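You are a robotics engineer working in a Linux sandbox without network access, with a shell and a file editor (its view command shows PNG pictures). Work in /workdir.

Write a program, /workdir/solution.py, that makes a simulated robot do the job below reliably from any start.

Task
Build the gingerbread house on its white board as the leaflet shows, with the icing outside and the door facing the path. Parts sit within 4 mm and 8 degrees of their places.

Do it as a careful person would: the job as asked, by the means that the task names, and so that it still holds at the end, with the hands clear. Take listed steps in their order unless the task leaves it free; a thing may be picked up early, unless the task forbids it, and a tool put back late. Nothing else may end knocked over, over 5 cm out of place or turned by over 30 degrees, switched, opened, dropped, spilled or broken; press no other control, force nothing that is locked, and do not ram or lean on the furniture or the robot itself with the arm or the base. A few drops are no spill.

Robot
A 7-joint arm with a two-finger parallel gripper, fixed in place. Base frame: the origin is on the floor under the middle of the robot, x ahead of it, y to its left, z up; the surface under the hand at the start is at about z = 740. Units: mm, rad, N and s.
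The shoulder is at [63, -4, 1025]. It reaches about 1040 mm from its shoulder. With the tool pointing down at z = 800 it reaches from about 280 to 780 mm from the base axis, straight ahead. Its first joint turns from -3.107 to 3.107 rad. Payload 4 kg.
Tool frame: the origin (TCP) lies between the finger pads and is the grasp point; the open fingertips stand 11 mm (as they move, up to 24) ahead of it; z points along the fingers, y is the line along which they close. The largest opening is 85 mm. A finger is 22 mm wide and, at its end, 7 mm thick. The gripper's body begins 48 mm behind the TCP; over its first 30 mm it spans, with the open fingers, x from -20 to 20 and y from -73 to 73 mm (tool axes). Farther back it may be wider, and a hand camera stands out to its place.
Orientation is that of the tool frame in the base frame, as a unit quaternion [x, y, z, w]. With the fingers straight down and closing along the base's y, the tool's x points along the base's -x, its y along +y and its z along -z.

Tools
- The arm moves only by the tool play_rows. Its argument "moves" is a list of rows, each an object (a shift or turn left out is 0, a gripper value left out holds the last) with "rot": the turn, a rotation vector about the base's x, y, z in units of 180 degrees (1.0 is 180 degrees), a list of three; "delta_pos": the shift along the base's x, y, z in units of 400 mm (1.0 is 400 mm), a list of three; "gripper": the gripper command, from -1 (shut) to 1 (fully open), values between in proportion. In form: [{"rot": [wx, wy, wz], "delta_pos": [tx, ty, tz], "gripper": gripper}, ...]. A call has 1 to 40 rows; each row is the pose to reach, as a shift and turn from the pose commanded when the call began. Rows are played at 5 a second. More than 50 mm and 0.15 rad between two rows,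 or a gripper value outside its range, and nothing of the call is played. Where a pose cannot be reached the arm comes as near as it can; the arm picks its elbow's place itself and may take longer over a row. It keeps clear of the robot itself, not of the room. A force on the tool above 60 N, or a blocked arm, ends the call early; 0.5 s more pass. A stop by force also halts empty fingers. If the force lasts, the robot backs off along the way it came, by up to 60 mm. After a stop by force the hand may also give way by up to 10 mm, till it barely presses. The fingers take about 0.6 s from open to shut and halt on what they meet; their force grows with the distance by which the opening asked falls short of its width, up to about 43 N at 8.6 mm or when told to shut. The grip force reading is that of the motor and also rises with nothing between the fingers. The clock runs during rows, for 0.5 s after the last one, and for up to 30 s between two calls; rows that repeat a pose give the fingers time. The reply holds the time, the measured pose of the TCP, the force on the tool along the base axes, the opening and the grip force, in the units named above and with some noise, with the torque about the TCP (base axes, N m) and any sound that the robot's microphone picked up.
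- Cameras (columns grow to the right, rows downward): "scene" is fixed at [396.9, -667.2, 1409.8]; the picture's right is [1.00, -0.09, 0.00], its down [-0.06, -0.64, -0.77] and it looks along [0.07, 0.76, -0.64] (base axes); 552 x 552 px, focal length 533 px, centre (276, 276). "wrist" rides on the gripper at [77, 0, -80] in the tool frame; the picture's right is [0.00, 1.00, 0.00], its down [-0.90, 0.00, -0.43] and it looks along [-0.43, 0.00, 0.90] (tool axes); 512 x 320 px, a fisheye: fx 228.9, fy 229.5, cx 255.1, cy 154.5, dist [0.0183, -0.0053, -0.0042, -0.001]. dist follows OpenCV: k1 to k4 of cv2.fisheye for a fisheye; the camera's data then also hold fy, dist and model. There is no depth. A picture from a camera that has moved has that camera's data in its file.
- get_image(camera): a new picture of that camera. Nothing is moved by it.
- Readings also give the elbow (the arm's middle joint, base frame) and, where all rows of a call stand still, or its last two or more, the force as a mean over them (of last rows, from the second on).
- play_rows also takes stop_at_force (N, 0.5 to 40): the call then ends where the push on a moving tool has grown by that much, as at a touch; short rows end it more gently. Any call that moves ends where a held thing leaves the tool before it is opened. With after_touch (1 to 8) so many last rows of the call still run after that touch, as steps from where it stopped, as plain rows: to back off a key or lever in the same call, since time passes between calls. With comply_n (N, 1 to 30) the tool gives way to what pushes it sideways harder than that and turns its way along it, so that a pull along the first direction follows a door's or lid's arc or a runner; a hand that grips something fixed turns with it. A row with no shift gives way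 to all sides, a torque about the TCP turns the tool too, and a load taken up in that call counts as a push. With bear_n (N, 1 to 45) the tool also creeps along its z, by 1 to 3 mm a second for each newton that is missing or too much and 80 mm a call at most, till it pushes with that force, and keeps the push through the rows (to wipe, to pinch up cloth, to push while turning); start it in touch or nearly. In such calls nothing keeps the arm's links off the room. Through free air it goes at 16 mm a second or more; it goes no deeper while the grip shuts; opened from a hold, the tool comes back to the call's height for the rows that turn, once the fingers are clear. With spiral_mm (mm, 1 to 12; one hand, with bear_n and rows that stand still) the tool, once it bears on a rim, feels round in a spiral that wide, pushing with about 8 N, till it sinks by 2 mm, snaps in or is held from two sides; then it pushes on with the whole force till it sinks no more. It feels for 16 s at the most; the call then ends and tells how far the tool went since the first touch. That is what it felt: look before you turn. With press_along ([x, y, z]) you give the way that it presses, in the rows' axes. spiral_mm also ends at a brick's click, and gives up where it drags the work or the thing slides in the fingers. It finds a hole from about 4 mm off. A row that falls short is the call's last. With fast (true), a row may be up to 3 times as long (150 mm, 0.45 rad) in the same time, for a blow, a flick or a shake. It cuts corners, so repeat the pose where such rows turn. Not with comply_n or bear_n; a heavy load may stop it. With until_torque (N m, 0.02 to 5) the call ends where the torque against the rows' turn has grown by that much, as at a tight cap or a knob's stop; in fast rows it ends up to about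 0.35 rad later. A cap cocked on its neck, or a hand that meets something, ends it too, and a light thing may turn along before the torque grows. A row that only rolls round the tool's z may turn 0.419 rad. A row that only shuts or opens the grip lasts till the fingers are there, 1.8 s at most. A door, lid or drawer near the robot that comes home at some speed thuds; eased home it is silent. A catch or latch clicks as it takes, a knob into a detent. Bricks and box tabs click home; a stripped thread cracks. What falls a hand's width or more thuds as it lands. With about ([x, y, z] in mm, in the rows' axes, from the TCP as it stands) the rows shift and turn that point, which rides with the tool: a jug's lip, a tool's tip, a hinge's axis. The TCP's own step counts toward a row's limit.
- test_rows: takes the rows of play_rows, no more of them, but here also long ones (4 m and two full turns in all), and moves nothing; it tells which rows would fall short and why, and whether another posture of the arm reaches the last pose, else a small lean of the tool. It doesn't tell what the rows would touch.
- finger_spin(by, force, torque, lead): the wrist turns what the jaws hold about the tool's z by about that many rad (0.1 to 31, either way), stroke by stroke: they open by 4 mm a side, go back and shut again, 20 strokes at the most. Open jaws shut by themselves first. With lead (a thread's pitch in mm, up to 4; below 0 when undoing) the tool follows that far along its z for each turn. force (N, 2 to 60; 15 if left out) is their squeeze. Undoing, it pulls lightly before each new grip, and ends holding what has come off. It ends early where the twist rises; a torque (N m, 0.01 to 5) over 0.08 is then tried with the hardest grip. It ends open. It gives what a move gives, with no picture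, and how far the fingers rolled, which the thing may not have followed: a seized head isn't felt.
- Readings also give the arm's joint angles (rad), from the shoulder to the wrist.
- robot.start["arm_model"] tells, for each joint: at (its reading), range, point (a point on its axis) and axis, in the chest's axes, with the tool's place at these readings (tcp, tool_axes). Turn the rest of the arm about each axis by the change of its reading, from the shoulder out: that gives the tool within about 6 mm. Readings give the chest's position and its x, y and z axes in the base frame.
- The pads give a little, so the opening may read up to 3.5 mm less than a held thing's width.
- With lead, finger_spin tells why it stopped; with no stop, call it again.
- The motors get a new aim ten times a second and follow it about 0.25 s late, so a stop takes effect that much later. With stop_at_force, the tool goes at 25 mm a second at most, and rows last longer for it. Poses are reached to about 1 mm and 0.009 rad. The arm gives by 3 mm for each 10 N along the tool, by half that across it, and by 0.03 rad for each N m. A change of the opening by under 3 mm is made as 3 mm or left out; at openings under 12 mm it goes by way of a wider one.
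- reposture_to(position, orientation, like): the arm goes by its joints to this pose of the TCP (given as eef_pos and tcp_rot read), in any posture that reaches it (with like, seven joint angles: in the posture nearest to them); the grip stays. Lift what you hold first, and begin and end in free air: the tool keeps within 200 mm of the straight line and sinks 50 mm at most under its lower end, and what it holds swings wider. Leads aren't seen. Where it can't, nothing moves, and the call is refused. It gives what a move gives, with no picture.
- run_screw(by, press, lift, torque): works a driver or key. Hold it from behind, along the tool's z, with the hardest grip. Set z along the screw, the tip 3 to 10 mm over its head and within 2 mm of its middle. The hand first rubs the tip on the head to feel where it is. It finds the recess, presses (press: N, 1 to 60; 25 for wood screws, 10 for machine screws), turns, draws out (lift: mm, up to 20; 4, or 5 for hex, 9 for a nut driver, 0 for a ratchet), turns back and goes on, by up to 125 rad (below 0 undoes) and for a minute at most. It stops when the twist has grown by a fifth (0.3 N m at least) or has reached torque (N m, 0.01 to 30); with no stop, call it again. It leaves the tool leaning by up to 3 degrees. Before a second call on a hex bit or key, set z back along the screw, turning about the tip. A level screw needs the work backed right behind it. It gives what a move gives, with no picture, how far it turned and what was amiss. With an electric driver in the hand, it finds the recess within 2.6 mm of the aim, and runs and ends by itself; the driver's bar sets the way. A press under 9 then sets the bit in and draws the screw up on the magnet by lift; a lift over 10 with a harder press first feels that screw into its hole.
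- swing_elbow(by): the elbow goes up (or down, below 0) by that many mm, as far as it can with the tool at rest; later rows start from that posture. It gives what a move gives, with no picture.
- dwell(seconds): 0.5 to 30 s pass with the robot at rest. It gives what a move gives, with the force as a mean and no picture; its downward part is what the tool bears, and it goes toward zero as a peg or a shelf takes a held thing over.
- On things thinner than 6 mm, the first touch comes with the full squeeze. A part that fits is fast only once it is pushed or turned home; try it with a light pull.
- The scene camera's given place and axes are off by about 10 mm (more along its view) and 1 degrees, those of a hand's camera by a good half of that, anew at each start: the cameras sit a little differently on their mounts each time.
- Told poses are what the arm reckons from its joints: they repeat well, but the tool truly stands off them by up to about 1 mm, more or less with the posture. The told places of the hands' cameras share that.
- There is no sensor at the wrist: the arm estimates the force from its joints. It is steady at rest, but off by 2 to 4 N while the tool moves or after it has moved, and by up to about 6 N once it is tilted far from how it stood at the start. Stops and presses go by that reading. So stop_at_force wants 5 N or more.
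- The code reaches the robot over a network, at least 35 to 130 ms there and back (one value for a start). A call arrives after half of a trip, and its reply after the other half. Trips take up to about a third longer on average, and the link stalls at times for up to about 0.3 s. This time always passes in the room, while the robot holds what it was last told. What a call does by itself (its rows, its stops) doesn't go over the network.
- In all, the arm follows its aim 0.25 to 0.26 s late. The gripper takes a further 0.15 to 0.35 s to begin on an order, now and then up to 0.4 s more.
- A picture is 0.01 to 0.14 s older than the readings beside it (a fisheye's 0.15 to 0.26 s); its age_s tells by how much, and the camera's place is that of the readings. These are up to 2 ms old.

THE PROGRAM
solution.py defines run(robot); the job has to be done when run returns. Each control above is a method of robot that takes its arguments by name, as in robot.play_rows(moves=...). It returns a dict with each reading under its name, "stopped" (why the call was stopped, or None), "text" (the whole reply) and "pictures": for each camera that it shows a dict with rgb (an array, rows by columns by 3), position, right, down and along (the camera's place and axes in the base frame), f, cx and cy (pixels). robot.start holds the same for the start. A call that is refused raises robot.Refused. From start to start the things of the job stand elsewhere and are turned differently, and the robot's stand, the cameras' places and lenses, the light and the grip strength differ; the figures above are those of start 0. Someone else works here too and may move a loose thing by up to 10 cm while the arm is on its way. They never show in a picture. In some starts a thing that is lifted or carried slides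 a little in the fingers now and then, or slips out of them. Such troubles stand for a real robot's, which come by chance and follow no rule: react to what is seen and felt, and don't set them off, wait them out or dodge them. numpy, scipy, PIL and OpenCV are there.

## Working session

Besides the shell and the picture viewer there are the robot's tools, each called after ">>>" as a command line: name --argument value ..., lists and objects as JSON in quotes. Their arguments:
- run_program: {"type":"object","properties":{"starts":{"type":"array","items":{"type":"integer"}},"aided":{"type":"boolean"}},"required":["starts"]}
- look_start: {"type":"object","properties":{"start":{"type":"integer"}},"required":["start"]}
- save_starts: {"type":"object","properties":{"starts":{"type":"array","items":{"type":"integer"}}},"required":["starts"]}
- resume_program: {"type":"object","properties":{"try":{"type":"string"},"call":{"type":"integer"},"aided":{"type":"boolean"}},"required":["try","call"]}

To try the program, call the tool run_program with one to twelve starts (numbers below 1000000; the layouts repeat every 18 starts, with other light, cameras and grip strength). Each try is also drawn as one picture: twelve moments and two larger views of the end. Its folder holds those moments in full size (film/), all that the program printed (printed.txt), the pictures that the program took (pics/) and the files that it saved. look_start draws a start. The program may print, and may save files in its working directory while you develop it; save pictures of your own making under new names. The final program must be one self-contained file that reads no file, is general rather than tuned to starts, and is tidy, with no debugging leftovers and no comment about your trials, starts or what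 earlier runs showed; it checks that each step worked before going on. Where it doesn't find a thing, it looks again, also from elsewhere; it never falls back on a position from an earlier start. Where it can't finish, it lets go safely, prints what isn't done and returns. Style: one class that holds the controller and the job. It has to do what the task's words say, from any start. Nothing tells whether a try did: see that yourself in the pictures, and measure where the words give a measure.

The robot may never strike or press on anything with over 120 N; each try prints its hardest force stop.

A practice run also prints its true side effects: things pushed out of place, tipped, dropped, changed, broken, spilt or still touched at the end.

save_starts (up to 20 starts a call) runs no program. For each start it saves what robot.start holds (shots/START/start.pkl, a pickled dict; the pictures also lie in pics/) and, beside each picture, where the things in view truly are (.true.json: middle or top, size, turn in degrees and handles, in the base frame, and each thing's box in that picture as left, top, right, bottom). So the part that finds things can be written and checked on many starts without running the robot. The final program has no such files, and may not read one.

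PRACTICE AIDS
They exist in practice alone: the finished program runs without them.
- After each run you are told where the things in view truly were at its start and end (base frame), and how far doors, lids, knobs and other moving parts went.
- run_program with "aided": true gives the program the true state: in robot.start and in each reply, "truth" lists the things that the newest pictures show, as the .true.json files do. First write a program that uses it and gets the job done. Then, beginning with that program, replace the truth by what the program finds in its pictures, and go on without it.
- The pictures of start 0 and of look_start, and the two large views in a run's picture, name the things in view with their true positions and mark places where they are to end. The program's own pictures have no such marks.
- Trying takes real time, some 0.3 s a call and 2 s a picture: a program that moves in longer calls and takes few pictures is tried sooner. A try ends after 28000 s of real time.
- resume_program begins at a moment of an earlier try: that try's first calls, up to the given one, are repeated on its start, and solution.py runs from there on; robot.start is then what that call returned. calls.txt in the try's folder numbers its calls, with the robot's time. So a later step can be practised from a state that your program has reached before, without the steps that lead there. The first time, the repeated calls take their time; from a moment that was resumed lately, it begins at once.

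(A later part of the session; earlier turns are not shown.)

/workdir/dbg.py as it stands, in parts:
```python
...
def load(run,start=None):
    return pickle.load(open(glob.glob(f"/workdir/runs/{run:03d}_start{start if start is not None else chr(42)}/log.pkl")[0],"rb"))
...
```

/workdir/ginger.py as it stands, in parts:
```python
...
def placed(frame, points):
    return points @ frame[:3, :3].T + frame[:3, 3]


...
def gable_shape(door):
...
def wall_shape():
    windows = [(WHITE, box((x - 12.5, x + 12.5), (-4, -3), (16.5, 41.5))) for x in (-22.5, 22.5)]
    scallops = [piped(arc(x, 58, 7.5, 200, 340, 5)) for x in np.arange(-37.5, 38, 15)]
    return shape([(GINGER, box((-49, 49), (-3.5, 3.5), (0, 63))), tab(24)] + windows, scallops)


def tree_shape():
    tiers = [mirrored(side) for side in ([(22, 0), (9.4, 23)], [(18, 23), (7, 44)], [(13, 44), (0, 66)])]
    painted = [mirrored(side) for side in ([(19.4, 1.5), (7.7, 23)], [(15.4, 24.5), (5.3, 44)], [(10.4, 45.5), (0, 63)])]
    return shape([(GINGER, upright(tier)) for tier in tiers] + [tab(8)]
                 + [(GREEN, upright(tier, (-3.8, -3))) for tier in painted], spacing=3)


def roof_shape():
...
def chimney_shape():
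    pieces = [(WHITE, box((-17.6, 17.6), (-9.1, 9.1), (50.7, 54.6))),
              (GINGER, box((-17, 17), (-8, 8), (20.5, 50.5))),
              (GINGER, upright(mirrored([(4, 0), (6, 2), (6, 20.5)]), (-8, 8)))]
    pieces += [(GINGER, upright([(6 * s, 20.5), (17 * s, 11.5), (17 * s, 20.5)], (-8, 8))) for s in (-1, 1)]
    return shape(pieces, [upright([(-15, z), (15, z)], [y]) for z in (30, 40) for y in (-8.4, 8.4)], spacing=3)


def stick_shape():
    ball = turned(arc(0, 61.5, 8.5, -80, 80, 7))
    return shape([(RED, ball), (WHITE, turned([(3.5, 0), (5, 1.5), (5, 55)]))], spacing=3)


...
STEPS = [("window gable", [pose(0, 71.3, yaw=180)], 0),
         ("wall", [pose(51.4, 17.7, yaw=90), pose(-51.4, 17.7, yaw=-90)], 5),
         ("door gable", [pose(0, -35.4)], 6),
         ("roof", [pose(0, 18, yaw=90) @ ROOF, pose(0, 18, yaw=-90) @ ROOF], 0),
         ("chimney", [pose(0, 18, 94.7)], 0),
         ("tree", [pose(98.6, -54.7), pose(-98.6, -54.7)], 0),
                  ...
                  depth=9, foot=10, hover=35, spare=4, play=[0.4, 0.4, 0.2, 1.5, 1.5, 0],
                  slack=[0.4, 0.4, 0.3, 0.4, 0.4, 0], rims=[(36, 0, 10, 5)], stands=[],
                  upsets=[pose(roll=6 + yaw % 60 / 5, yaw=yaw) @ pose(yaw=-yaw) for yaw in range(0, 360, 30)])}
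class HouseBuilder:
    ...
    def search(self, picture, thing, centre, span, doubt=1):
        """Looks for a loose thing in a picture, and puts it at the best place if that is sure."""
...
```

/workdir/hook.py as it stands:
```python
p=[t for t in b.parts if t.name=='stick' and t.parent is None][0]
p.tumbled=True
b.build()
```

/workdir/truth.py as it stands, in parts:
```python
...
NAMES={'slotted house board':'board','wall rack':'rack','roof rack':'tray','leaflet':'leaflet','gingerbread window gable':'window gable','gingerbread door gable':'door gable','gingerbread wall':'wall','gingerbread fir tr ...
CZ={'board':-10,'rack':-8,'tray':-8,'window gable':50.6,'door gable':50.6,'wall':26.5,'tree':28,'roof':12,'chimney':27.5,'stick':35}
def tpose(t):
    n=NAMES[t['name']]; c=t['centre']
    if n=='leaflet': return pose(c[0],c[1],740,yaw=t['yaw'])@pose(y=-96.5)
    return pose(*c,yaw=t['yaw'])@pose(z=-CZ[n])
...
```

```bash
cd /workdir && grep -v -E "guess|side|   choose (tree|wall|door|window|roof|chimney)" runs/031_start45/dev.txt | cut -c1-170 | head -70; rm hook.py; sed -n 1,60p truth.py
```

```text
   carry stick 82.11 [  0.    21.24  38.85 180.   -58.99 -90.  ] [675.89 -37.9  750.23  -0.23  -0.24 -12.69]
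#0 c358 t=641 approach wrist real=22 q=[-0.2  0.4  0.4  1.8 -0.8  0.9 -1.3]
   track stick 0.89 0.89 [-0.84  0.3  -0.16 -0.02  0.96  0.  ]
#2 c361 t=644 approach wrist real=25 q=[-0.3  0.6  0.3  1.9 -1.1  0.7 -0.9]
   track stick 0.82 0.84 [-0.26 -0.07  0.04 -0.4   0.36 -0.  ]
#4 c365 t=649 reach wrist real=29 q=[-0.3  0.8  0.2  1.9 -1.3  0.6 -0.7]
   track stick 0.74 0.69 [-0.11 -0.85 -0.68 -1.43  0.3  -0.  ]
   gripped stick 8.80 27.20 [ 0.78 -0.24 -0.92  0.07 -1.32  0.07]
#6 c368 t=651 grip wrist real=33 q=[-0.3  0.8  0.2  1.9 -1.3  0.6 -0.7]
     TRUTH stick [563.0, -69.0, 747.0] 141.0 87 mine-true [-0.7 -0.2  0.3]
#7 c370 t=653 take wrist real=35 q=[-0.3  0.7  0.2  1.9 -1.2  0.7 -0.8]
     TRUTH stick [563.0, -69.0, 775.0] 141.0 87 mine-true [-0.8  0.1 -0.1]
   choose stick [0.62] False [ 0.83 -0.07  0.45  0.82 -0.19 -0.  ]
#9 c374 t=668 approach wrist real=53 q=[-0.7  1.  -0.5  1.  -0.6  1.5  1.9]
     TRUTH stick [676.0, -39.0, 971.0] -1.0 0 mine-true [-0.9  1.1 -1.2]
   track board 0.88 0.79 [-0.35  0.1   0.79  0.29  0.33 -0.06]
   choose stick [0.73] False [-0.21  0.88  1.39 -0.89  0.13  0.  ]
#11 c377 t=672 approach wrist real=59 q=[-0.7  1.2 -0.4  1.  -0.6  1.3  2.1]
     TRUTH stick [676.0, -38.0, 822.0] -1.0 0 mine-true [-0.2  0.2 -2. ]
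   track board 0.73 0.79 [ 0.42  0.49 -0.72 -0.06 -0.01  0.18]
   choose stick [0.64] False [-0.18  1.19  1.65 -0.75  0.54  0.  ]
#13 c381 t=676 put wrist real=65 q=[-0.7  1.3 -0.4  1.  -0.6  1.3  2.1]
     TRUTH stick [677.0, -37.0, 799.0] -1.0 0 mine-true [-0.7 -0.4 -0.8]
   track board 0.72 0.77 [ 0.1  -0.44 -0.27  0.06 -0.02 -0.06]
   choose stick [0.54 0.57 0.33 0.22 0.14 0.23] False [-0.14  0.44 -1.16 -0.37  0.2  -0.  ]
   entry stick [-0.   -0.74 12.68  0.84 -0.34  0.14]
#15 c385 t=681 sink wrist real=73 q=[-0.7  1.3 -0.4  1.  -0.6  1.3  2.1]
     TRUTH stick [677.0, -38.0, 785.0] -1.0 1 mine-true [-0.5  0.6 -1.5]
   track board 0.66 0.74 [ 0.05  0.29 -0.25 -0.02 -0.07 -0.12]
   choose stick [0.42 0.41 0.38 0.18 0.31 0.29] False [-0.15  0.8   0.43 -0.56  0.19 -0.  ]
   sunk stick [-0.31 -0.77 -0.8  -1.53 -0.19 -0.23] [ 3.9 -1.3  1.4]
#17 c389 t=687 release wrist real=83 q=[-0.7  1.2 -0.4  1.  -0.6  1.3  2.1]
   track board 0.84 0.82 [-0.21  0.12  0.15 -0.05  0.14  0.14]
   choose stick [0.79] False [-0.05 -0.05  0.02  0.74  0.02 -0.  ]
   choose stick [0.76] False [ 0.01 -0.02  0.19  0.14  0.21 -0.  ]
   present stick 0.87 0.90 [-0.05 -0.05  0.02  0.74  0.02 -0.  ]
#19 c392 t=696 inspect wrist real=91 q=[ 0.1  0.3 -0.4  1.7  0.4  1.   2. ]
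   track board 0.90 0.75 [-0.28 -0.49 -0.1  -0.07 -0.32 -0.08]
   inspect window gable 0.72
   inspect door gable 0.63
   inspect wall 0.79
   inspect wall nan
   inspect tree 0.83
   inspect tree 0.77
   inspect roof 0.82
   inspect roof 0.65
   inspect chimney 0.78
   choose stick [nan] False [-0.07 -0.04  0.02  0.62 -1.07 -0.01]
   inspect stick nan
   choose stick [0.76] False [ 0.08 -0.1   0.02  0.82  1.5  -0.  ]
   inspect stick 0.56
The house is built.
#21 c394 t=696 run scene real=96 q=[ 0.1  0.3 -0.4  1.7  0.4  1.   2. ]
import json,glob,pickle,numpy as np
from ginger import *
NAMES={'slotted house board':'board','wall rack':'rack','roof rack':'tray','leaflet':'leaflet','gingerbread window gable':'window gable','gingerbread door gable':'door gable','gingerbread wall':'wall','gingerbread fir tree':'tree','gingerbread roof':'roof','gingerbread chimney':'chimney','peppermint stick':'stick'}
CZ={'board':-10,'rack':-8,'tray':-8,'window gable':50.6,'door gable':50.6,'wall':26.5,'tree':28,'roof':12,'chimney':27.5,'stick':35}
def tpose(t):
    n=NAMES[t['name']]; c=t['centre']
    if n=='leaflet': return pose(c[0],c[1],740,yaw=t['yaw'])@pose(y=-96.5)
    return pose(*c,yaw=t['yaw'])@pose(z=-CZ[n])
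def layout(s):
    T={};seen=[]
    for f in sorted(glob.glob(f'/workdir/shots/{s}/pics/*.true.json')):
        d=json.load(open(f)); d=d if isinstance(d,list) else d.get('things',d)
        for t in d:
            k=(t['name'],tuple(t['centre']))
            if k not in seen: seen.append(k); T.setdefault(NAMES[t['name']],[]).append(tpose(t))
    if 'rack' not in T: T['rack']=[T['door gable'][0]@pose(y=-60)]
    if 'tray' not in T:
        a,b=T['stick']; m=a.copy(); m[:3,3]=(a[:3,3]+b[:3,3])/2; m[2,3]=756; T['tray']=[m@pose(y=-125)]
    return T
```

```bash
cd /workdir && sed -i 's/rims=\[(36, 0, 10, 5)\]/rims=[(36, 0, 11, 5)]/' ginger.py && grep -n "36, 0, 11" ginger.py && cp ginger.py old/ginger_v8.py && ls hook.py sabotage.json 2>&1
```

```text
447:                  slack=[0.4, 0.4, 0.3, 0.4, 0.4, 0], rims=[(36, 0, 11, 5)], stands=[],
ls: cannot access 'hook.py': No such file or directory
ls: cannot access 'sabotage.json': No such file or directory
```

>>> run_program --starts '[50,51,52,53,54,55,56,57,58,59,60,61]' --aided true

```text
start 50: the program ran to its end; ended at 626 s after 385 calls; force stops 0; side effects: none; picture: runs/032_start50/film.png
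truly, at the start (base frame, mm): slotted house board middle [532.0, -1.0, 750.0], turned 87.0 degrees; gingerbread window gable middle [658.0, 320.0, 807.0], turned -78.0 degrees; gingerbread door gable middle [599.0, 307.0, 807.0], turned -78.0 degrees; gingerbread wall middle [540.0, 294.0, 783.0], turned -78.0 degrees; gingerbread roof middle [581.0, -307.0, 768.0], turned -78.0 degrees; gingerbread fir tree middle [414.0, 309.0, 784.0], turned -78.0 degrees; peppermint stick middle [651.0, -231.0, 781.0], turned -78.0 degrees; gingerbread wall middle [482.0, 281.0, 783.0], turned -78.0 degrees; gingerbread roof middle [443.0, -339.0, 768.0], turned -166.0 degrees; gingerbread fir tree middle [432.0, 227.0, 784.0], turned -78.0 degrees; peppermint stick middle [677.0, -348.0, 781.0], turned -78.0 degrees; gingerbread chimney middle [693.0, -148.0, 767.0], turned -53.0 degrees; wall rack middle [540.0, 294.0, 748.0], turned -78.0 degrees
truly, at the end (base frame, mm): slotted house board middle [532.0, -1.0, 750.0], turned 87.0 degrees; gingerbread window gable middle [461.0, 2.0, 811.0], turned -93.0 degrees; gingerbread door gable middle [568.0, -3.0, 811.0], turned 87.0 degrees; gingerbread roof middle [512.0, -43.0, 851.0], turned -3.0 degrees; gingerbread fir tree middle [592.0, 95.0, 788.0], turned 88.0 degrees; peppermint stick middle [611.0, -41.0, 785.0], turned -63.0 degrees; gingerbread wall middle [517.0, 51.0, 787.0], turned 177.0 degrees; gingerbread roof middle [516.0, 41.0, 851.0], turned 177.0 degrees; gingerbread fir tree middle [583.0, -103.0, 788.0], turned 87.0 degrees; peppermint stick middle [614.0, 31.0, 785.0], turned 87.0 degrees; gingerbread chimney middle [514.0, -1.0, 882.0], turned -93.0 degrees; leaflet middle [867.0, -15.0, 873.0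], turned -98.0 degrees; roof rack middle [542.0, -316.0, 748.0], turned -78.0 degrees; wall rack middle [540.0, 294.0, 748.0], turned -78.0 degrees
The house is built.

start 51: the program ran to its end; ended at 747 s after 393 calls; force stops 0; side effects: none; picture: runs/032_start51/film.png
truly, at the start (base frame, mm): slotted house board middle [654.0, -10.0, 750.0], turned -3.0 degrees; gingerbread window gable middle [714.0, 239.0, 807.0], turned -117.0 degrees; gingerbread door gable middle [661.0, 266.0, 807.0], turned -117.0 degrees; gingerbread wall middle [607.0, 292.0, 783.0], turned -117.0 degrees; gingerbread roof middle [655.0, -230.0, 768.0], turned -91.0 degrees; gingerbread fir tree middle [519.0, 384.0, 784.0], turned -117.0 degrees; peppermint stick middle [741.0, -172.0, 781.0], turned -91.0 degrees; gingerbread wall middle [553.0, 319.0, 783.0], turned -117.0 degrees; gingerbread roof middle [498.0, -293.0, 768.0], turned 55.0 degrees; gingerbread fir tree middle [481.0, 309.0, 784.0], turned -117.0 degrees; peppermint stick middle [738.0, -292.0, 781.0], turned -91.0 degrees; gingerbread chimney middle [833.0, -188.0, 767.0], turned 59.0 degrees; roof rack middle [615.0, -229.0, 748.0], turned -91.0 degrees; wall rack middle [607.0, 292.0, 748.0], turned -117.0 degrees
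truly, at the end (base frame, mm): slotted house board middle [654.0, -10.0, 750.0], turned -3.0 degrees; gingerbread window gable middle [659.0, 61.0, 811.0], turned 177.0 degrees; gingerbread door gable middle [652.0, -45.0, 811.0], turned -3.0 degrees; gingerbread wall middle [604.0, 11.0, 787.0], turned -93.0 degrees; gingerbread roof middle [613.0, 11.0, 851.0], turned -94.0 degrees; gingerbread fir tree middle [750.0, -71.0, 788.0], turned -3.0 degrees; gingerbread roof middle [697.0, 6.0, 851.0], turned 86.0 degrees; gingerbread fir tree middle [552.0, -59.0, 788.0], turned -3.0 degrees; gingerbread chimney middle [654.0, 9.0, 882.0], turned -4.0 degrees; wall rack middle [607.0, 292.0, 748.0], turned -117.0 degrees; roof rack middle [615.0, -229.0, 748.0], turned -91.0 degrees; leaflet middle [950.0, 70.0, 873.0], turned -90.0 degrees
The house is built.

start 52: the program ran to its end; ended at 665 s after 404 calls; force stops 0; side effects: none; picture: runs/032_start52/film.png
truly, at the start (base frame, mm): slotted house board middle [636.0, -6.0, 750.0], turned -165.0 degrees; gingerbread window gable middle [732.0, 344.0, 807.0], turned -80.0 degrees; gingerbread door gable middle [672.0, 334.0, 807.0], turned -80.0 degrees; gingerbread wall middle [613.0, 324.0, 783.0], turned -80.0 degrees; gingerbread roof middle [648.0, -261.0, 768.0], turned -79.0 degrees; gingerbread fir tree middle [488.0, 345.0, 784.0], turned -80.0 degrees; peppermint stick middle [721.0, -186.0, 781.0], turned -79.0 degrees; gingerbread wall middle [554.0, 314.0, 783.0], turned -80.0 degrees; gingerbread roof middle [526.0, -369.0, 768.0], turned -31.0 degrees; gingerbread fir tree middle [502.0, 262.0, 784.0], turned -80.0 degrees; peppermint stick middle [743.0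, -304.0, 781.0], turned -79.0 degrees; gingerbread chimney middle [822.0, -210.0, 767.0], turned 117.0 degrees; wall rack middle [613.0, 324.0, 748.0], turned -80.0 degrees
truly, at the end (base frame, mm): slotted house board middle [636.0, -6.0, 750.0], turned -165.0 degrees; gingerbread window gable middle [655.0, -74.0, 811.0], turned 15.0 degrees; gingerbread door gable middle [627.0, 29.0, 811.0], turned -165.0 degrees; gingerbread wall middle [590.0, -36.0, 787.0], turned -75.0 degrees; gingerbread roof middle [600.0, -34.0, 851.0], turned -75.0 degrees; gingerbread fir tree middle [717.0, 74.0, 788.0], turned -164.0 degrees; peppermint stick middle [580.0, 63.0, 785.0], turned -45.0 degrees; gingerbread roof middle [682.0, -12.0, 851.0], turned 105.0 degrees; gingerbread fir tree middle [526.0, 21.0, 788.0], turned -164.0 degrees; peppermint stick middle [650.0, 81.0, 785.0], turned -135.0 degrees; gingerbread chimney middle [641.0, -22.0, 882.0], turned -165.0 degrees; wall rack middle [580.0, 308.0, 748.0], turned -88.0 degrees; roof rack middle [609.0, -269.0, 748.0], turned -79.0 degrees; leaflet middle [954.0, 41.0, 873.0], turned -92.0 degrees
The house is built.

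start 53: the program ran to its end; ended at 563 s after 365 calls; force stops 0; side effects: none; picture: runs/032_start53/film.png
truly, at the start (base frame, mm): slotted house board middle [602.0, 110.0, 750.0], turned -107.0 degrees; gingerbread window gable middle [740.0, 375.0, 807.0], turned -90.0 degrees; gingerbread door gable middle [680.0, 375.0, 807.0], turned -90.0 degrees; gingerbread wall middle [620.0, 375.0, 783.0], turned -90.0 degrees; gingerbread roof middle [616.0, -282.0, 766.0], turned 76.0 degrees; gingerbread fir tree middle [500.0, 417.0, 784.0], turned -90.0 degrees; peppermint stick middle [705.0, -124.0, 781.0], turned -91.0 degrees; gingerbread wall middle [560.0, 375.0, 783.0], turned -90.0 degrees; gingerbread roof middle [463.0, -252.0, 768.0], turned -152.0 degrees; gingerbread fir tree middle [500.0, 333.0, 784.0], turned -90.0 degrees; peppermint stick middle [702.0, -244.0, 781.0], turned -91.0 degrees; gingerbread chimney middle [789.0, -42.0, 767.0], turned 155.0 degrees; wall rack middle [620.0, 375.0, 748.0], turned -90.0 degrees
truly, at the end (base frame, mm): slotted house board middle [603.0, 110.0, 750.0], turned -107.0 degrees; gingerbread window gable middle [671.0, 89.0, 811.0], turned 73.0 degrees; gingerbread door gable middle [569.0, 120.0, 811.0], turned -107.0 degrees; gingerbread roof middle [633.0, 145.0, 851.0], turned 163.0 degrees; gingerbread fir tree middle [521.0, 31.0, 788.0], turned -107.0 degrees; peppermint stick middle [537.0, 168.0, 785.0], turned -47.0 degrees; gingerbread wall middle [605.0, 55.0, 787.0], turned -17.0 degrees; gingerbread roof middle [608.0, 64.0, 851.0], turned -17.0 degrees; gingerbread fir tree middle [579.0, 221.0, 788.0], turned -107.0 degrees; peppermint stick middle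 [516.0, 99.0, 785.0], turned -47.0 degrees; gingerbread chimney middle [621.0, 105.0, 882.0], turned -107.0 degrees; wall rack middle [580.0, 378.0, 748.0], turned -108.0 degrees; roof rack middle [579.0, -180.0, 748.0], turned -91.0 degrees
The house is built.

start 54: the program ran to its end; ended at 573 s after 346 calls; force stops 0; side effects: none; picture: runs/032_start54/film.png
truly, at the start (base frame, mm): slotted house board middle [532.0, 155.0, 750.0], turned 55.0 degrees; gingerbread window gable middle [602.0, 445.0, 807.0], turned -86.0 degrees; gingerbread door gable middle [542.0, 442.0, 807.0], turned -86.0 degrees; gingerbread wall middle [482.0, 438.0, 783.0], turned -86.0 degrees; gingerbread roof middle [564.0, -139.0, 768.0], turned -77.0 degrees; gingerbread fir tree middle [360.0, 472.0, 784.0], turned -86.0 degrees; peppermint stick middle [634.0, -62.0, 781.0], turned -77.0 degrees; gingerbread wall middle [422.0, 434.0, 783.0], turned -86.0 degrees; gingerbread roof middle [426.0, -261.0, 768.0], turned -138.0 degrees; gingerbread fir tree middle [365.0, 388.0, 784.0], turned -86.0 degrees; peppermint stick middle [661.0, -179.0, 781.0], turned -77.0 degrees; gingerbread chimney middle [749.0, -99.0, 767.0], turned -90.0 degrees; wall rack middle [482.0, 438.0, 748.0], turned -86.0 degrees; roof rack middle [525.0, -148.0, 748.0], turned -77.0 degrees
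truly, at the end (base frame, mm): slotted house board middle [532.0, 155.0, 750.0], turned 55.0 degrees; gingerbread window gable middle [473.0, 195.0, 811.0], turned -125.0 degrees; gingerbread door gable middle [561.0, 135.0, 811.0], turned 55.0 degrees; gingerbread roof middle [541.0, 200.0, 851.0], turned 145.0 degrees; gingerbread fir tree middle [520.0, 42.0, 788.0], turned 56.0 degrees; peppermint stick middle [577.0, 80.0, 785.0], turned -65.0 degrees; gingerbread wall middle [547.0, 207.0, 787.0], turned 145.0 degrees; gingerbread roof middle [493.0, 130.0, 851.0], turned -35.0 degrees; gingerbread fir tree middle [634.0, 204.0, 788.0], turned 55.0 degrees; peppermint stick middle [618.0, 138.0, 785.0], turned -36.0 degrees; gingerbread chimney middle [517.0, 166.0, 882.0], turned -125.0 degrees; roof rack middle [525.0, -148.0, 748.0], turned -77.0 degrees; leaflet middle [843.0, 197.0, 873.0], turned -80.0 degrees
The house is built.

start 55: the program ran to its end; ended at 579 s after 349 calls; force stops 0; side effects: none; picture: runs/032_start55/film.png
truly, at the start (base frame, mm): slotted house board middle [508.0, 170.0, 750.0], turned 103.0 degrees; gingerbread window gable middle [663.0, 454.0, 807.0], turned -84.0 degrees; gingerbread door gable middle [603.0, 448.0, 807.0], turned -84.0 degrees; gingerbread wall middle [544.0, 441.0, 783.0], turned -84.0 degrees; gingerbread roof middle [584.0, -200.0, 768.0], turned 86.0 degrees; gingerbread fir tree middle [420.0, 471.0, 784.0], turned -84.0 degrees; peppermint stick middle [669.0, -60.0, 781.0], turned -87.0 degrees; gingerbread wall middle [484.0, 435.0, 783.0], turned -84.0 degrees; gingerbread roof middle [439.0, -169.0, 768.0], turned -165.0 degrees; gingerbread fir tree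 middle [429.0, 387.0, 784.0], turned -84.0 degrees; peppermint stick middle [675.0, -180.0, 781.0], turned -87.0 degrees; gingerbread chimney middle [815.0, -86.0, 767.0], turned -42.0 degrees; wall rack middle [544.0, 441.0, 748.0], turned -84.0 degrees
truly, at the end (base frame, mm): slotted house board middle [508.0, 170.0, 750.0], turned 103.0 degrees; gingerbread window gable middle [439.0, 154.0, 811.0], turned -77.0 degrees; gingerbread door gable middle [542.0, 178.0, 811.0], turned 103.0 degrees; gingerbread wall middle [502.0, 116.0, 787.0], turned 13.0 degrees; gingerbread roof middle [500.0, 125.0, 851.0], turned 13.0 degrees; gingerbread fir tree middle [584.0, 86.0, 788.0], turned 103.0 degrees; peppermint stick middle [594.0, 153.0, 785.0], turned -76.0 degrees; gingerbread roof middle [480.0, 207.0, 851.0], turned -167.0 degrees; gingerbread fir tree middle [539.0, 279.0, 788.0], turned 103.0 degrees; peppermint stick middle [577.0, 223.0, 785.0], turned -47.0 degrees; gingerbread chimney middle [490.0, 166.0, 882.0], turned -77.0 degrees; leaflet middle [891.0, 215.0, 873.0], turned -86.0 degrees; wall rack middle [544.0, 441.0, 748.0], turned -84.0 degrees; roof rack middle [547.0, -127.0, 748.0], turned -87.0 degrees
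The house is built.

start 56: the program ran to its end; ended at 605 s after 360 calls; force stops 0; side effects: none; picture: runs/032_start56/film.png
truly, at the start (base frame, mm): slotted house board middle [604.0, 119.0, 750.0], turned -74.0 degrees; gingerbread window gable middle [613.0, 439.0, 807.0], turned -76.0 degrees; gingerbread door gable middle [555.0, 425.0, 807.0], turned -76.0 degrees; gingerbread wall middle [497.0, 410.0, 783.0], turned -76.0 degrees; gingerbread roof middle [552.0, -197.0, 768.0], turned 78.0 degrees; gingerbread fir tree middle [370.0, 422.0, 784.0], turned -76.0 degrees; peppermint stick middle [642.0, -143.0, 781.0], turned -88.0 degrees; gingerbread wall middle [439.0, 396.0, 783.0], turned -76.0 degrees; gingerbread roof middle [374.0, -163.0, 768.0], turned -103.0 degrees; gingerbread fir tree middle [391.0, 341.0, 784.0], turned -76.0 degrees; peppermint stick middle [646.0, -263.0, 781.0], turned -88.0 degrees; gingerbread chimney middle [706.0, -93.0, 767.0], turned -179.0 degrees; roof rack middle [519.0, -207.0, 748.0], turned -88.0 degrees; leaflet middle [859.0, 131.0, 873.0], turned -90.0 degrees; wall rack middle [497.0, 410.0, 748.0], turned -76.0 degrees
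truly, at the end (base frame, mm): slotted house board middle [604.0, 119.0, 750.0], turned -74.0 degrees; gingerbread window gable middle [673.0, 139.0, 811.0], turned 106.0 degrees; gingerbread door gable middle [570.0, 110.0, 811.0], turned -74.0 degrees; gingerbread roof middle [610.0, 165.0, 851.0], turned -164.0 degrees; gingerbread fir tree middle [578.0, 9.0, 788.0], turned -75.0 degrees; peppermint stick middle [537.0, 63.0, 785.0], turned -74.0 degrees; gingerbread wall middle [608.0, 173.0, 787.0], turned -165.0 degrees; gingerbread roof middle [633.0, 84.0, 851.0], turned 16.0 degrees; gingerbread fir tree middle [525.0, 199.0, 788.0], turned -75.0 degrees; peppermint stick middle [517.0, 132.0, 785.0], turned -45.0 degrees; gingerbread chimney middle [622.0, 125.0, 882.0], turned -74.0 degrees; roof rack middle [519.0, -207.0, 748.0], turned -88.0 degrees; leaflet middle [859.0, 131.0, 873.0], turned -90.0 degrees; wall rack middle [497.0, 410.0, 748.0], turned -76.0 degrees
The house is built.

start 57: the program ran to its end; ended at 581 s after 362 calls; force stops 0; side effects: none; picture: runs/032_start57/film.png
truly, at the start (base frame, mm): slotted house board middle [647.0, 104.0, 750.0], turned 93.0 degrees; gingerbread window gable middle [719.0, 418.0, 807.0], turned -83.0 degrees; gingerbread door gable middle [659.0, 411.0, 807.0], turned -83.0 degrees; gingerbread wall middle [600.0, 403.0, 783.0], turned -83.0 degrees; gingerbread roof middle [627.0, -164.0, 768.0], turned -95.0 degrees; gingerbread fir tree middle [475.0, 430.0, 784.0], turned -83.0 degrees; peppermint stick middle [717.0, -111.0, 781.0], turned -95.0 degrees; gingerbread wall middle [540.0, 395.0, 783.0], turned -83.0 degrees; gingerbread roof middle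 [476.0, -152.0, 768.0], turned 150.0 degrees; gingerbread fir tree middle [486.0, 346.0, 784.0], turned -83.0 degrees; peppermint stick middle [707.0, -231.0, 781.0], turned -95.0 degrees; gingerbread chimney middle [784.0, -106.0, 767.0], turned -81.0 degrees; wall rack middle [600.0, 403.0, 748.0], turned -83.0 degrees
truly, at the end (base frame, mm): slotted house board middle [647.0, 104.0, 750.0], turned 93.0 degrees; gingerbread window gable middle [576.0, 101.0, 811.0], turned -88.0 degrees; gingerbread door gable middle [683.0, 106.0, 811.0], turned 93.0 degrees; gingerbread wall middle [632.0, 51.0, 787.0], turned 3.0 degrees; gingerbread roof middle [631.0, 61.0, 851.0], turned 3.0 degrees; gingerbread fir tree middle [698.0, 205.0, 788.0], turned 93.0 degrees; peppermint stick middle [729.0, 72.0, 785.0], turned -87.0 degrees; gingerbread roof middle [628.0, 145.0, 851.0], turned -177.0 degrees; gingerbread fir tree middle [707.0, 7.0, 788.0], turned 92.0 degrees; peppermint stick middle [726.0, 143.0, 785.0], turned -58.0 degrees; gingerbread chimney middle [630.0, 103.0, 882.0], turned -87.0 degrees; leaflet middle [959.0, 0.0, 873.0], turned -77.0 degrees; roof rack middle [587.0, -161.0, 748.0], turned -95.0 degrees; wall rack middle [600.0, 403.0, 748.0], turned -83.0 degrees
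The house is built.

start 58: the program ran to its end; ended at 556 s after 347 calls; force stops 0; side effects: none; picture: runs/032_start58/film.png
truly, at the start (base frame, mm): slotted house board middle [548.0, 51.0, 750.0], turned -100.0 degrees; gingerbread window gable middle [689.0, 382.0, 807.0], turned -82.0 degrees; gingerbread door gable middle [629.0, 373.0, 807.0], turned -82.0 degrees; gingerbread wall middle [570.0, 365.0, 783.0], turned -82.0 degrees; gingerbread roof middle [598.0, -236.0, 768.0], turned -91.0 degrees; gingerbread fir tree middle [445.0, 390.0, 784.0], turned -82.0 degrees; peppermint stick middle [684.0, -177.0, 781.0], turned -91.0 degrees; gingerbread wall middle [511.0, 356.0, 783.0], turned -82.0 degrees; gingerbread roof middle [441.0, -321.0, 768.0], turned -1.0 degrees; gingerbread fir tree middle [457.0, 306.0, 784.0], turned -82.0 degrees; peppermint stick middle [682.0, -297.0, 781.0], turned -91.0 degrees; gingerbread chimney middle [766.0, -111.0, 767.0], turned -83.0 degrees; wall rack middle [570.0, 365.0, 748.0], turned -82.0 degrees; leaflet middle [877.0, 154.0, 873.0], turned -95.0 degrees
truly, at the end (base frame, mm): slotted house board middle [548.0, 51.0, 750.0], turned -100.0 degrees; gingerbread window gable middle [619.0, 37.0, 811.0], turned 79.0 degrees; gingerbread door gable middle [514.0, 57.0, 811.0], turned -100.0 degrees; gingerbread wall middle [576.0, 98.0, 787.0], turned 170.0 degrees; gingerbread roof middle [575.0, 88.0, 851.0], turned 170.0 degrees; gingerbread fir tree middle [477.0, -37.0, 788.0], turned -100.0 degrees; peppermint stick middle [463.0, 30.0, 785.0], turned -70.0 degrees; gingerbread wall middle [557.0, -3.0, 787.0], turned -10.0 degrees; gingerbread roof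 middle [559.0, 5.0, 851.0], turned -10.0 degrees; gingerbread fir tree middle [513.0, 158.0, 788.0], turned -100.0 degrees; peppermint stick middle [477.0, 101.0, 785.0], turned -40.0 degrees; gingerbread chimney middle [567.0, 47.0, 882.0], turned -100.0 degrees; wall rack middle [570.0, 365.0, 748.0], turned -82.0 degrees; leaflet middle [877.0, 154.0, 873.0], turned -95.0 degrees
The house is built.

start 59: the program ran to its end; ended at 684 s after 405 calls; force stops 0; side effects: none; picture: runs/032_start59/film.png
truly, at the start (base frame, mm): slotted house board middle [640.0, 149.0, 750.0], turned 33.0 degrees; gingerbread window gable middle [729.0, 480.0, 807.0], turned -76.0 degrees; gingerbread door gable middle [671.0, 466.0, 807.0], turned -76.0 degrees; gingerbread wall middle [612.0, 451.0, 783.0], turned -76.0 degrees; gingerbread roof middle [645.0, -132.0, 768.0], turned -88.0 degrees; gingerbread fir tree middle [486.0, 463.0, 784.0], turned -76.0 degrees; peppermint stick middle [728.0, -69.0, 781.0], turned -88.0 degrees; gingerbread wall middle [554.0, 437.0, 783.0], turned -76.0 degrees; gingerbread roof middle [494.0, -180.0, 768.0], turned -63.0 degrees; gingerbread fir tree middle [506.0, 381.0, 784.0], turned -76.0 degrees; peppermint stick middle [732.0, -189.0, 781.0], turned -88.0 degrees; gingerbread chimney middle [805.0, -61.0, 767.0], turned 159.0 degrees; roof rack middle [605.0, -133.0, 748.0], turned -88.0 degrees
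truly, at the end (base frame, mm): slotted house board middle [640.0, 149.0, 750.0], turned 33.0 degrees; gingerbread window gable middle [601.0, 209.0, 811.0], turned -147.0 degrees; gingerbread door gable middle [659.0, 120.0, 811.0], turned 33.0 degrees; gingerbread wall middle [586.0, 136.0, 787.0], turned -57.0 degrees; gingerbread roof middle [595.0, 141.0, 851.0], turned -57.0 degrees; gingerbread fir tree middle [587.0, 49.0, 788.0], turned 33.0 degrees; peppermint stick middle [654.0, 63.0, 785.0], turned -87.0 degrees; gingerbread roof middle [666.0, 187.0, 851.0], turned 123.0 degrees; gingerbread fir tree middle [753.0, 157.0, 788.0], turned 33.0 degrees; peppermint stick middle [714.0, 102.0, 785.0], turned -57.0 degrees; gingerbread chimney middle [631.0, 164.0, 882.0], turned -147.0 degrees; leaflet middle [941.0, 219.0, 873.0], turned -96.0 degrees; roof rack middle [605.0, -133.0, 748.0], turned -88.0 degrees; wall rack middle [579.0, 433.0, 748.0], turned -94.0 degrees
The house is built.

start 60: the program ran to its end; ended at 598 s after 368 calls; force stops 0; side effects: none; picture: runs/032_start60/film.png
truly, at the start (base frame, mm): slotted house board middle [508.0, 28.0, 750.0], turned 19.0 degrees; gingerbread window gable middle [639.0, 370.0, 807.0], turned -79.0 degrees; gingerbread door gable middle [580.0, 358.0, 807.0], turned -79.0 degrees; gingerbread wall middle [521.0, 346.0, 783.0], turned -79.0 degrees; gingerbread roof middle [573.0, -258.0, 768.0], turned -87.0 degrees; gingerbread fir tree middle [395.0, 364.0, 784.0], turned -79.0 degrees; peppermint stick middle [655.0, -193.0, 781.0], turned -87.0 degrees; gingerbread wall middle [462.0, 335.0, 783.0], turned -79.0 degrees; gingerbread roof middle [427.0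, -283.0, 768.0], turned -27.0 degrees; gingerbread fir tree middle [412.0, 282.0, 784.0], turned -79.0 degrees; peppermint stick middle [662.0, -313.0, 781.0], turned -87.0 degrees; gingerbread chimney middle [781.0, -188.0, 767.0], turned -11.0 degrees; wall rack middle [521.0, 346.0, 748.0], turned -79.0 degrees
truly, at the end (base frame, mm): slotted house board middle [508.0, 28.0, 750.0], turned 19.0 degrees; gingerbread window gable middle [485.0, 96.0, 811.0], turned -161.0 degrees; gingerbread door gable middle [520.0, -5.0, 811.0], turned 19.0 degrees; gingerbread roof middle [462.0, 32.0, 851.0], turned -71.0 degrees; gingerbread fir tree middle [620.0, 9.0, 788.0], turned 19.0 degrees; peppermint stick middle [568.0, -36.0, 785.0], turned -71.0 degrees; gingerbread wall middle [454.0, 29.0, 787.0], turned -71.0 degrees; gingerbread roof middle [542.0, 59.0, 851.0], turned 109.0 degrees; gingerbread fir tree middle [433.0, -56.0, 788.0], turned 19.0 degrees; peppermint stick middle [501.0, -59.0, 785.0], turned -63.0 degrees; gingerbread chimney middle [503.0, 46.0, 882.0], turned 19.0 degrees; roof rack middle [533.0, -260.0, 748.0], turned -87.0 degrees; leaflet middle [856.0, 175.0, 873.0], turned -75.0 degrees; wall rack middle [521.0, 346.0, 748.0], turned -79.0 degrees
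The house is built.

start 61: the program ran to its end; ended at 579 s after 351 calls; force stops 0; side effects: none; picture: runs/032_start61/film.png
truly, at the start (base frame, mm): slotted house board middle [537.0, 122.0, 750.0], turned -7.0 degrees; gingerbread window gable middle [662.0, 362.0, 807.0], turned -89.0 degrees; gingerbread door gable middle [602.0, 360.0, 807.0], turned -89.0 degrees; gingerbread wall middle [542.0, 359.0, 783.0], turned -89.0 degrees; gingerbread roof middle [585.0, -116.0, 768.0], turned -93.0 degrees; gingerbread fir tree middle [421.0, 398.0, 784.0], turned -89.0 degrees; peppermint stick middle [673.0, -62.0, 781.0], turned -93.0 degrees; gingerbread wall middle [482.0, 358.0, 783.0], turned -89.0 degrees; gingerbread roof middle [460.0, -109.0, 768.0], turned -93.0 degrees; gingerbread fir tree middle [423.0, 314.0, 784.0], turned -89.0 degrees; peppermint stick middle [666.0, -182.0, 781.0], turned -93.0 degrees; gingerbread chimney middle [725.0, -120.0, 767.0], turned 119.0 degrees; roof rack middle [545.0, -114.0, 748.0], turned -93.0 degrees; wall rack middle [542.0, 359.0, 748.0], turned -89.0 degrees
truly, at the end (base frame, mm): slotted house board middle [537.0, 122.0, 750.0], turned -7.0 degrees; gingerbread window gable middle [546.0, 194.0, 811.0], turned 172.0 degrees; gingerbread door gable middle [532.0, 88.0, 811.0], turned -8.0 degrees; gingerbread roof middle [581.0, 135.0, 851.0], turned 82.0 degrees; gingerbread fir tree middle [629.0, 55.0, 788.0], turned -7.0 degrees; peppermint stick middle [562.0, 38.0, 785.0], turned -98.0 degrees; gingerbread wall middle [489.0, 147.0, 787.0], turned -97.0 degrees; gingerbread roof middle [497.0, 146.0, 851.0], turned -98.0 degrees; gingerbread fir tree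 middle [432.0, 81.0, 788.0], turned -7.0 degrees; peppermint stick middle [491.0, 48.0, 785.0], turned -68.0 degrees; gingerbread chimney middle [539.0, 141.0, 882.0], turned 172.0 degrees; roof rack middle [545.0, -114.0, 748.0], turned -93.0 degrees
The house is built.
```

```bash
cd /workdir && cat > judge.py <<'EOF'
import sys,glob,pickle
from ginger import *
from truth import NAMES,CZ,tpose
np.set_printoptions(suppress=True,precision=1,linewidth=200)
SH={'window gable':gable_shape(False),'door gable':gable_shape(True),'wall':wall_shape(),'tree':tree_shape(),'roof':roof_shape(),'chimney':chimney_shape(),'stick':stick_shape()}
for f in sorted(glob.glob(f'runs/{int(sys.argv[1]):03d}_start*/log.pkl')):
    L=pickle.load(open(f,'rb'))
    B=[t for e in L for t in e['truth'] or [] if t['name']=='slotted house board'][-1]; B=tpose(B)
    out=[]
    for name,places,_ in STEPS:
        for pl in places:
            F=B@pl; c=placed(F,SH[name].centre); best=None
            for e in L:
                for t in e['truth'] or []:
                    if NAMES.get(t['name'])==name and np.linalg.norm(c-t['centre'])<20: best=t
            if best is None: out.append(f'{name}:MISSING'); continue
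            d=np.linalg.norm(c-best['centre']); tl=abs(best['tilt']-np.degrees(np.arccos(min(F[2,2],1))))
            y=(best['yaw']-np.degrees(np.arctan2(F[1,0],F[0,0]))+180)%360-180
            y=0 if name=='stick' else min(abs(y),180-abs(y)) if name=='chimney' else abs(y)
            out.append(f"{name[:4]} {d:.1f}/{tl:.0f}/{y:.0f}"+('!!' if d>2.5 or tl>3.5 or y>3.5 else ''))
    print(f.split('/')[1],' '.join(out))
EOF
python judge.py 32; python judge.py 26; cat > ev2.py <<'EOF'
import subprocess,sys,glob,re
run=int(sys.argv[1])
st=sys.argv[2:] or sorted(re.search(r'start(\d+)',f)[1] for f in glob.glob(f'runs/{run:03d}_start*'))
for l in subprocess.run(['python','ev.py',str(run)]+st,capture_output=True,text=True).stdout.split('\n'):
    w=l[27:].split() if l[:1] in '# ' else l.split()
    if not w or w[0] in('carry','side','relax','The') or 'stopped in row' in l and w[0]=='short': continue
    if w[0]=='track' and min(float(w[-1] and x) for x in re.findall(r' (\d\.\d\d) (\d\.\d\d)',l)[0])>0.5: continue
    if w[0]=='short' and 'touch' in l: continue
    if w[0]=='choose' and np.max if False else w[0]=='choose' and max(abs(float(x)) for x in re.findall(r'\[(.*?)\]',l)[-1].split())<5: continue
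    print(l[:150])
EOF
python ev2.py 32
```

```text
032_start50 wind 0.9/0/0 wall 0.7/0/0 wall 0.7/0/0 door 0.7/0/0 roof 1.0/0/0 roof 1.7/0/0 chim 0.9/0/0 tree 0.4/0/1 tree 1.5/0/0 stic 0.6/0/0 stic 1.3/0/0
032_start51 wind 1.4/0/0 wall 0.7/0/0 wall 1.0/0/0 door 0.6/0/0 roof 1.1/0/1 roof 1.3/0/1 chim 1.4/1/1 tree 1.1/0/0 tree 0.9/0/0 stic 0.6/0/0 stic 1.2/0/0
032_start52 wind 1.1/0/0 wall 1.0/0/0 wall 0.8/0/0 door 0.8/0/0 roof 1.0/0/0 roof 1.6/0/0 chim 1.4/0/0 tree 0.7/0/1 tree 1.5/0/1 stic 1.5/0/0 stic 0.7/0/0
032_start53 wind 0.5/0/0 wall 0.7/0/0 wall 0.5/0/0 door 0.6/0/0 roof 1.3/0/0 roof 1.2/0/0 chim 0.8/1/0 tree 1.0/0/0 tree 0.8/0/0 stic 0.3/0/0 stic 0.5/0/0
032_start54 wind 1.2/0/0 wall 0.7/0/0 wall 0.5/0/0 door 0.6/0/0 roof 1.1/0/0 roof 1.6/0/0 chim 0.7/0/0 tree 0.6/0/0 tree 0.9/0/1 stic 0.7/0/0 stic 0.3/0/0
032_start55 wind 0.6/0/0 wall 0.6/0/0 wall 0.7/0/0 door 0.7/0/0 roof 1.5/0/0 roof 1.0/0/0 chim 0.5/0/0 tree 0.6/0/0 tree 0.5/0/0 stic 0.6/0/0 stic 0.3/0/0
032_start56 wind 0.7/0/0 wall 0.9/0/0 wall 1.4/0/1 door 0.9/0/0 roof 0.9/0/0 roof 1.4/0/0 chim 1.3/0/0 tree 0.5/0/1 tree 1.0/0/1 stic 0.6/0/0 stic 0.7/0/0
032_start57 wind 0.9/0/1 wall 0.9/0/0 wall 0.7/0/0 door 0.7/0/0 roof 1.5/0/0 roof 1.1/0/0 chim 1.0/0/0 tree 1.4/0/0 tree 1.4/0/1 stic 1.6/0/0 stic 0.6/0/0
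032_start58 wind 1.8/0/1 wall 0.7/0/0 wall 1.9/0/0 door 1.1/0/0 roof 2.2/0/0 roof 2.4/0/0 chim 1.5/0/0 tree 0.4/0/0 tree 1.9/0/0 stic 0.6/0/0 stic 1.5/0/0
032_start59 wind 0.5/0/0 wall 0.8/0/0 wall 1.2/0/0 door 0.9/0/0 roof 1.3/0/0 roof 1.0/0/0 chim 0.8/0/0 tree 0.5/0/0 tree 0.3/0/0 stic 0.6/0/0 stic 0.8/0/0
032_start60 wind 0.8/0/0 wall 0.7/0/0 wall 1.3/0/0 door 0.8/0/0 roof 1.1/0/0 roof 1.3/0/0 chim 1.3/1/0 tree 1.2/0/0 tree 0.4/0/0 stic 0.4/0/0 stic 1.0/0/0
032_start61 wind 1.3/0/1 wall 1.1/0/1 wall 1.7/0/0 door 1.5/0/1 roof 1.1/0/1 roof 1.7/0/1 chim 1.2/0/1 tree 1.0/0/0 tree 1.5/0/0 stic 1.1/0/0 stic 1.0/0/0
026_start38 wind 0.7/0/0 wall 0.6/0/0 wall 0.7/0/0 door 0.9/0/0 roof 0.9/0/0 roof 1.4/0/0 chim 1.3/1/0 tree 0.5/0/0 tree 1.3/0/0 stic 0.6/0/0 stic 0.7/0/0
026_start39 wind 0.9/0/0 wall 0.9/0/0 wall 0.7/0/0 door 0.6/0/0 roof 1.0/0/0 roof 1.1/0/0 chim 0.1/0/0 tree 1.4/0/1 tree 1.4/0/0 stic 1.6/0/0 stic 1.4/0/0
026_start40 wind 1.8/0/1 wall 0.7/0/0 wall 1.9/0/0 door 1.1/1/0 roof 2.2/0/1 roof 2.4/0/1 chim 2.4/0/1 tree 0.6/0/1 tree 1.9/0/0 stic 0.6/0/0 stic 0.8/0/0
026_start41 wind 0.5/0/0 wall 0.8/0/0 wall 0.6/0/0 door 0.9/0/0 roof 1.5/0/0 roof 1.1/0/0 chim 0.2/0/0 tree 0.8/0/0 tree 0.3/0/0 stic 0.6/0/0 stic 0.9/0/0
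026_start42 wind 0.8/0/0 wall 0.7/0/0 wall 0.8/0/0 door 0.8/0/0 roof 1.8/0/0 roof 1.1/0/0 chim 1.3/0/0 tree 1.2/0/0 tree 0.4/0/1 stic 1.2/0/0 stic 1.0/0/0
026_start43 wind 0.6/0/0 wall 0.8/0/0 wall 1.2/0/1 door 0.8/0/1 roof 1.1/0/1 roof 1.7/0/1 chim 1.4/0/1 tree 0.6/0/0 tree 1.5/0/1 stic 0.5/0/0 stic 1.0/0/0
026_start44 wind 1.3/0/1 wall 0.7/0/0 wall 0.9/0/0 door 0.5/0/0 roof 1.9/0/0 roof 1.0/0/0 chim 0.5/2/0 tree 1.0/0/0 tree 1.8/0/1 stic 0.5/0/0 stic 1.4/0/0
026_start45 wind 0.7/0/1 wall 1.6/0/1 wall 0.6/0/1 door 0.7/0/0 roof 1.3/0/0 roof 1.0/0/0 chim 0.5/0/0 tree 1.4/0/0 tree 0.6/0/0 stic 6.3/12/0!! stic 1.0/0/0
026_start46 wind 1.1/0/0 wall 1.0/0/0 wall 0.5/0/0 door 0.6/0/0 roof 1.5/0/0 roof 1.0/0/0 chim 1.2/0/0 tree 1.6/0/1 tree 1.0/0/0 stic 0.5/0/0 stic 0.4/0/0
026_start47 wind 0.7/0/0 wall 0.8/0/0 wall 1.5/0/0 door 0.5/0/0 roof 1.3/0/0 roof 1.5/0/0 chim 0.5/0/0 tree 0.7/0/0 tree 1.1/0/0 stic 0.4/0/0 stic 0.3/0/0
026_start48 wind 1.6/0/0 wall 1.5/0/1 wall 1.0/0/1 door 0.7/0/0 roof 1.1/0/0 roof 1.4/0/0 chim 1.6/0/0 tree 1.2/0/1 tree 0.4/0/0 stic 0.5/0/0 stic 1.2/0/0
026_start49 wind 0.6/0/0 wall 0.7/0/0 wall 1.5/0/1 door 0.6/0/0 roof 1.4/0/0 roof 1.4/0/0 chim 1.2/0/0 tree 0.9/0/0 tree 0.3/0/0 stic 1.2/0/0 stic 0.1/0/0
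===== runs/032_start50/dev.txt
                            choose wall [0.77] True [-0.01 -1.48 -7.72 -0.16 0.17 -1.12]
#37 c83 t=150 take          TEXT 85 stopped in row 4: the held thing left the tool; the commanded pose is now the measured one
#39 c86 t=152 approach      dropped wall
#60 c130 t=214 take         choose door gable [0.29 0.31 0.24 0.29 0.52 0.54] True [ 1.45 -0.32 -25.19 -0.19 -0.04 0.13]
===== runs/032_start51/dev.txt
#7 c18 t=47 survey          search roof 0.91 0.90 [ 497.05 -293.1 756.53 -0.46 0.61 54.9 ]
                            search roof 0.90 0.85 [ 656.76 -229.29 753.46 -0.37 -0.47 -91.24]
                            search tray 0.63 0.77 [ 615. -228.91 754.71 -0. -0.05 -91.74]
                            search chimney 0.79 0.97 [ 831.53 -187.65 739.91 -0.01 -0. 53.73]
#8 c20 t=55 survey          search rack 0.83 0.66 [ 606.91 293.21 754.65 0.05 0.01 -116.62]
#66 c147 t=271 reach        TEXT 149 stopped in row 6: the held thing left the tool; the commanded pose is now the measured one
#67 c150 t=276 grip         dropped roof
#69 c156 t=296 rummage      tumbled roof [ 652.69 -233.2 757.22 -0.47 0.03 -91.36] [1.82 1.82 1.82 1.82 1.82]
#89 c196 t=398 approach     track roof 0.29 0.37 [ 3.64 0.11 2.96 -0.67 3.65 2.98]
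#90 c202 t=433 find         search roof 0.91 0.88 [ 535.79 -226.34 760.23 -0.58 0.8 62.17]
#175 c384 t=728 sink        choose stick [0.26 0.42 0.5 0.16 0.26 0.08] True [-1.93 -0.79 -6.76 1.22 1.14 0. ]
===== runs/032_start52/dev.txt
#5 c14 t=40 survey          shift rack [613.29 323.56 755.16 -0.06 0.01 -80.24] [578.65 303.56 755.16 -0.06 -0. -90.24] wall 0.29
#24 c57 t=121 sink          sunk window gable [-0.96 0.24 10.08 0.26 0.24 -0.19] [ 1.5 -2.6 -0.6]
#99 c221 t=374 approach     track chimney 0.19 0.91 [ 0.11 -0.21 0.03 0. 0. -0.57]
#100 c223 t=381 find        search chimney 0.83 0.95 [ 820.33 -210.83 739.57 0.01 0. -55.33]
#101 c225 t=390 approach    track chimney 0.31 0.91 [ 1.19 0.18 0.1 0. 0. -5.96]
#102 c227 t=397 find        search chimney 0.82 0.93 [ 821.19 -210.76 739.42 -0. 0. 123.82]
#129 c281 t=474 sink        sunk tree [-0.37 0.23 7.22 0.36 0.12 0.13] [-0.2 -1.6 -0.6]
#145 c314 t=524 sink        sunk tree [-0.07 -0.07 6.99 -0.02 -0.18 0.2 ] [ 1.7 -1.9 0.1]
#177 c380 t=623 sink        sunk stick [-1.02 0.38 2.86 1.17 0.52 -0.17] [ 1.3 -0.7 -0.6]
#179 c386 t=632 sink        sunk stick [ 0.38 0.33 2.59 0.05 -0.27 -0.18] [ 1.5 -2.2 -0.4]
===== runs/032_start53/dev.txt
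#5 c14 t=41 survey          shift rack [619.59 375.37 753.77 -0.04 0.1 -89.84] [ 579.59 375.37 753.77 -0.07 0.08 -109.84] wall 14.63
#38 c86 t=156 sink          sunk wall [ 0.1 0.09 6.3 -0.05 -0. -0.08] [-0.4 -0.4 1.3]
===== runs/032_start54/dev.txt
#7 c20 t=63 reach           choose tree [0.24 0.53 0.38] True [-0.4 0.13 -5.93 -0.11 1.39 -0. ]
===== runs/032_start55/dev.txt
===== runs/032_start56/dev.txt
#115 c248 t=428 sink        sunk tree [-0.11 -0.26 7.04 0.28 -0.31 -0.27] [-0.5 -0.2 -0.8]
#145 c311 t=528 sink        sunk stick [0.2 0.49 2.61 1.05 0.54 0.31] [-0.2 -1.2 -1.8]
===== runs/032_start57/dev.txt
#7 c21 t=64 reach           choose tree [0.17 0.43 0.25] True [-0.32 0.12 -5.23 -0.37 -0.94 0. ]
#45 c99 t=170 release       choose window gable [0.33 nan 0.3 0.59 nan nan 0.17] True [ 0.13 0.12 0.99 -6.4 -0.44 -0.01]
                            straighten window gable [ 0.13 0.12 0.99 -6.4 -0.44 -0.01] 0.02
#47 c103 t=181 approach     choose window gable [0.25 0.72 0.27 0.22 0.75 0.59 0.6 ] True [ 0.76 0.1 -1.53 6.2 0.64 -0.16]
#120 c263 t=422 release     present tree 0.78 0.43 [ 0.35 -0.26 0.04 -0.06 0.02 0.01]
===== runs/032_start58/dev.txt
===== runs/032_start59/dev.txt
#5 c14 t=42 survey          shift rack [612.4 450.95 755.24 0.09 0.01 -76.07] [577.76 430.95 755.24 0.08 0.04 -96.07] wall 10.58
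#14 c38 t=92 reach          choose tree [0.23 0.49 0.36] True [ 1.52 0.17 -5.28 -0.01 0.09 -0.03]
#88 c199 t=334 take         TEXT 201 heard: thud
                            TEXT 201 stopped in row 11: the held thing left the tool; the commanded pose is now the measured one
#90 c202 t=338 approach     dropped roof
                            present roof 0.11 0.30 [ 0.28 2.02 -0.66 -2.04 -0.76 -0.32]
#94 c211 t=363 rummage      tumbled roof [ 549.17 -114.48 755.8 -0.18 0.02 -48.6 ] [1.85 1.85 1.85 1.85]
===== runs/032_start60/dev.txt
#23 c54 t=117 take          TEXT 56 stopped in row 4: the held thing left the tool; the commanded pose is now the measured one
#25 c57 t=119 approach      dropped wall
#132 c284 t=475 approach    choose tree [0.64] True [-0.92 0.13 -5.02 -0.33 -0.6 0.36]
#138 c295 t=487 sink        sunk tree [-0.79 0.24 5.65 -0.09 0.14 -0.26] [-0.9 1. -1.5]
===== runs/032_start61/dev.txt
#59 c129 t=231 release      present door gable 0.57 0.69 [ 0.15 0.45 -0.1 0.32 0.12 -0.33]
#129 c276 t=465 sink        sunk tree [-0.12 0.47 6.38 -0. 0.04 0.13] [-2.2 -1. -1.3]
```

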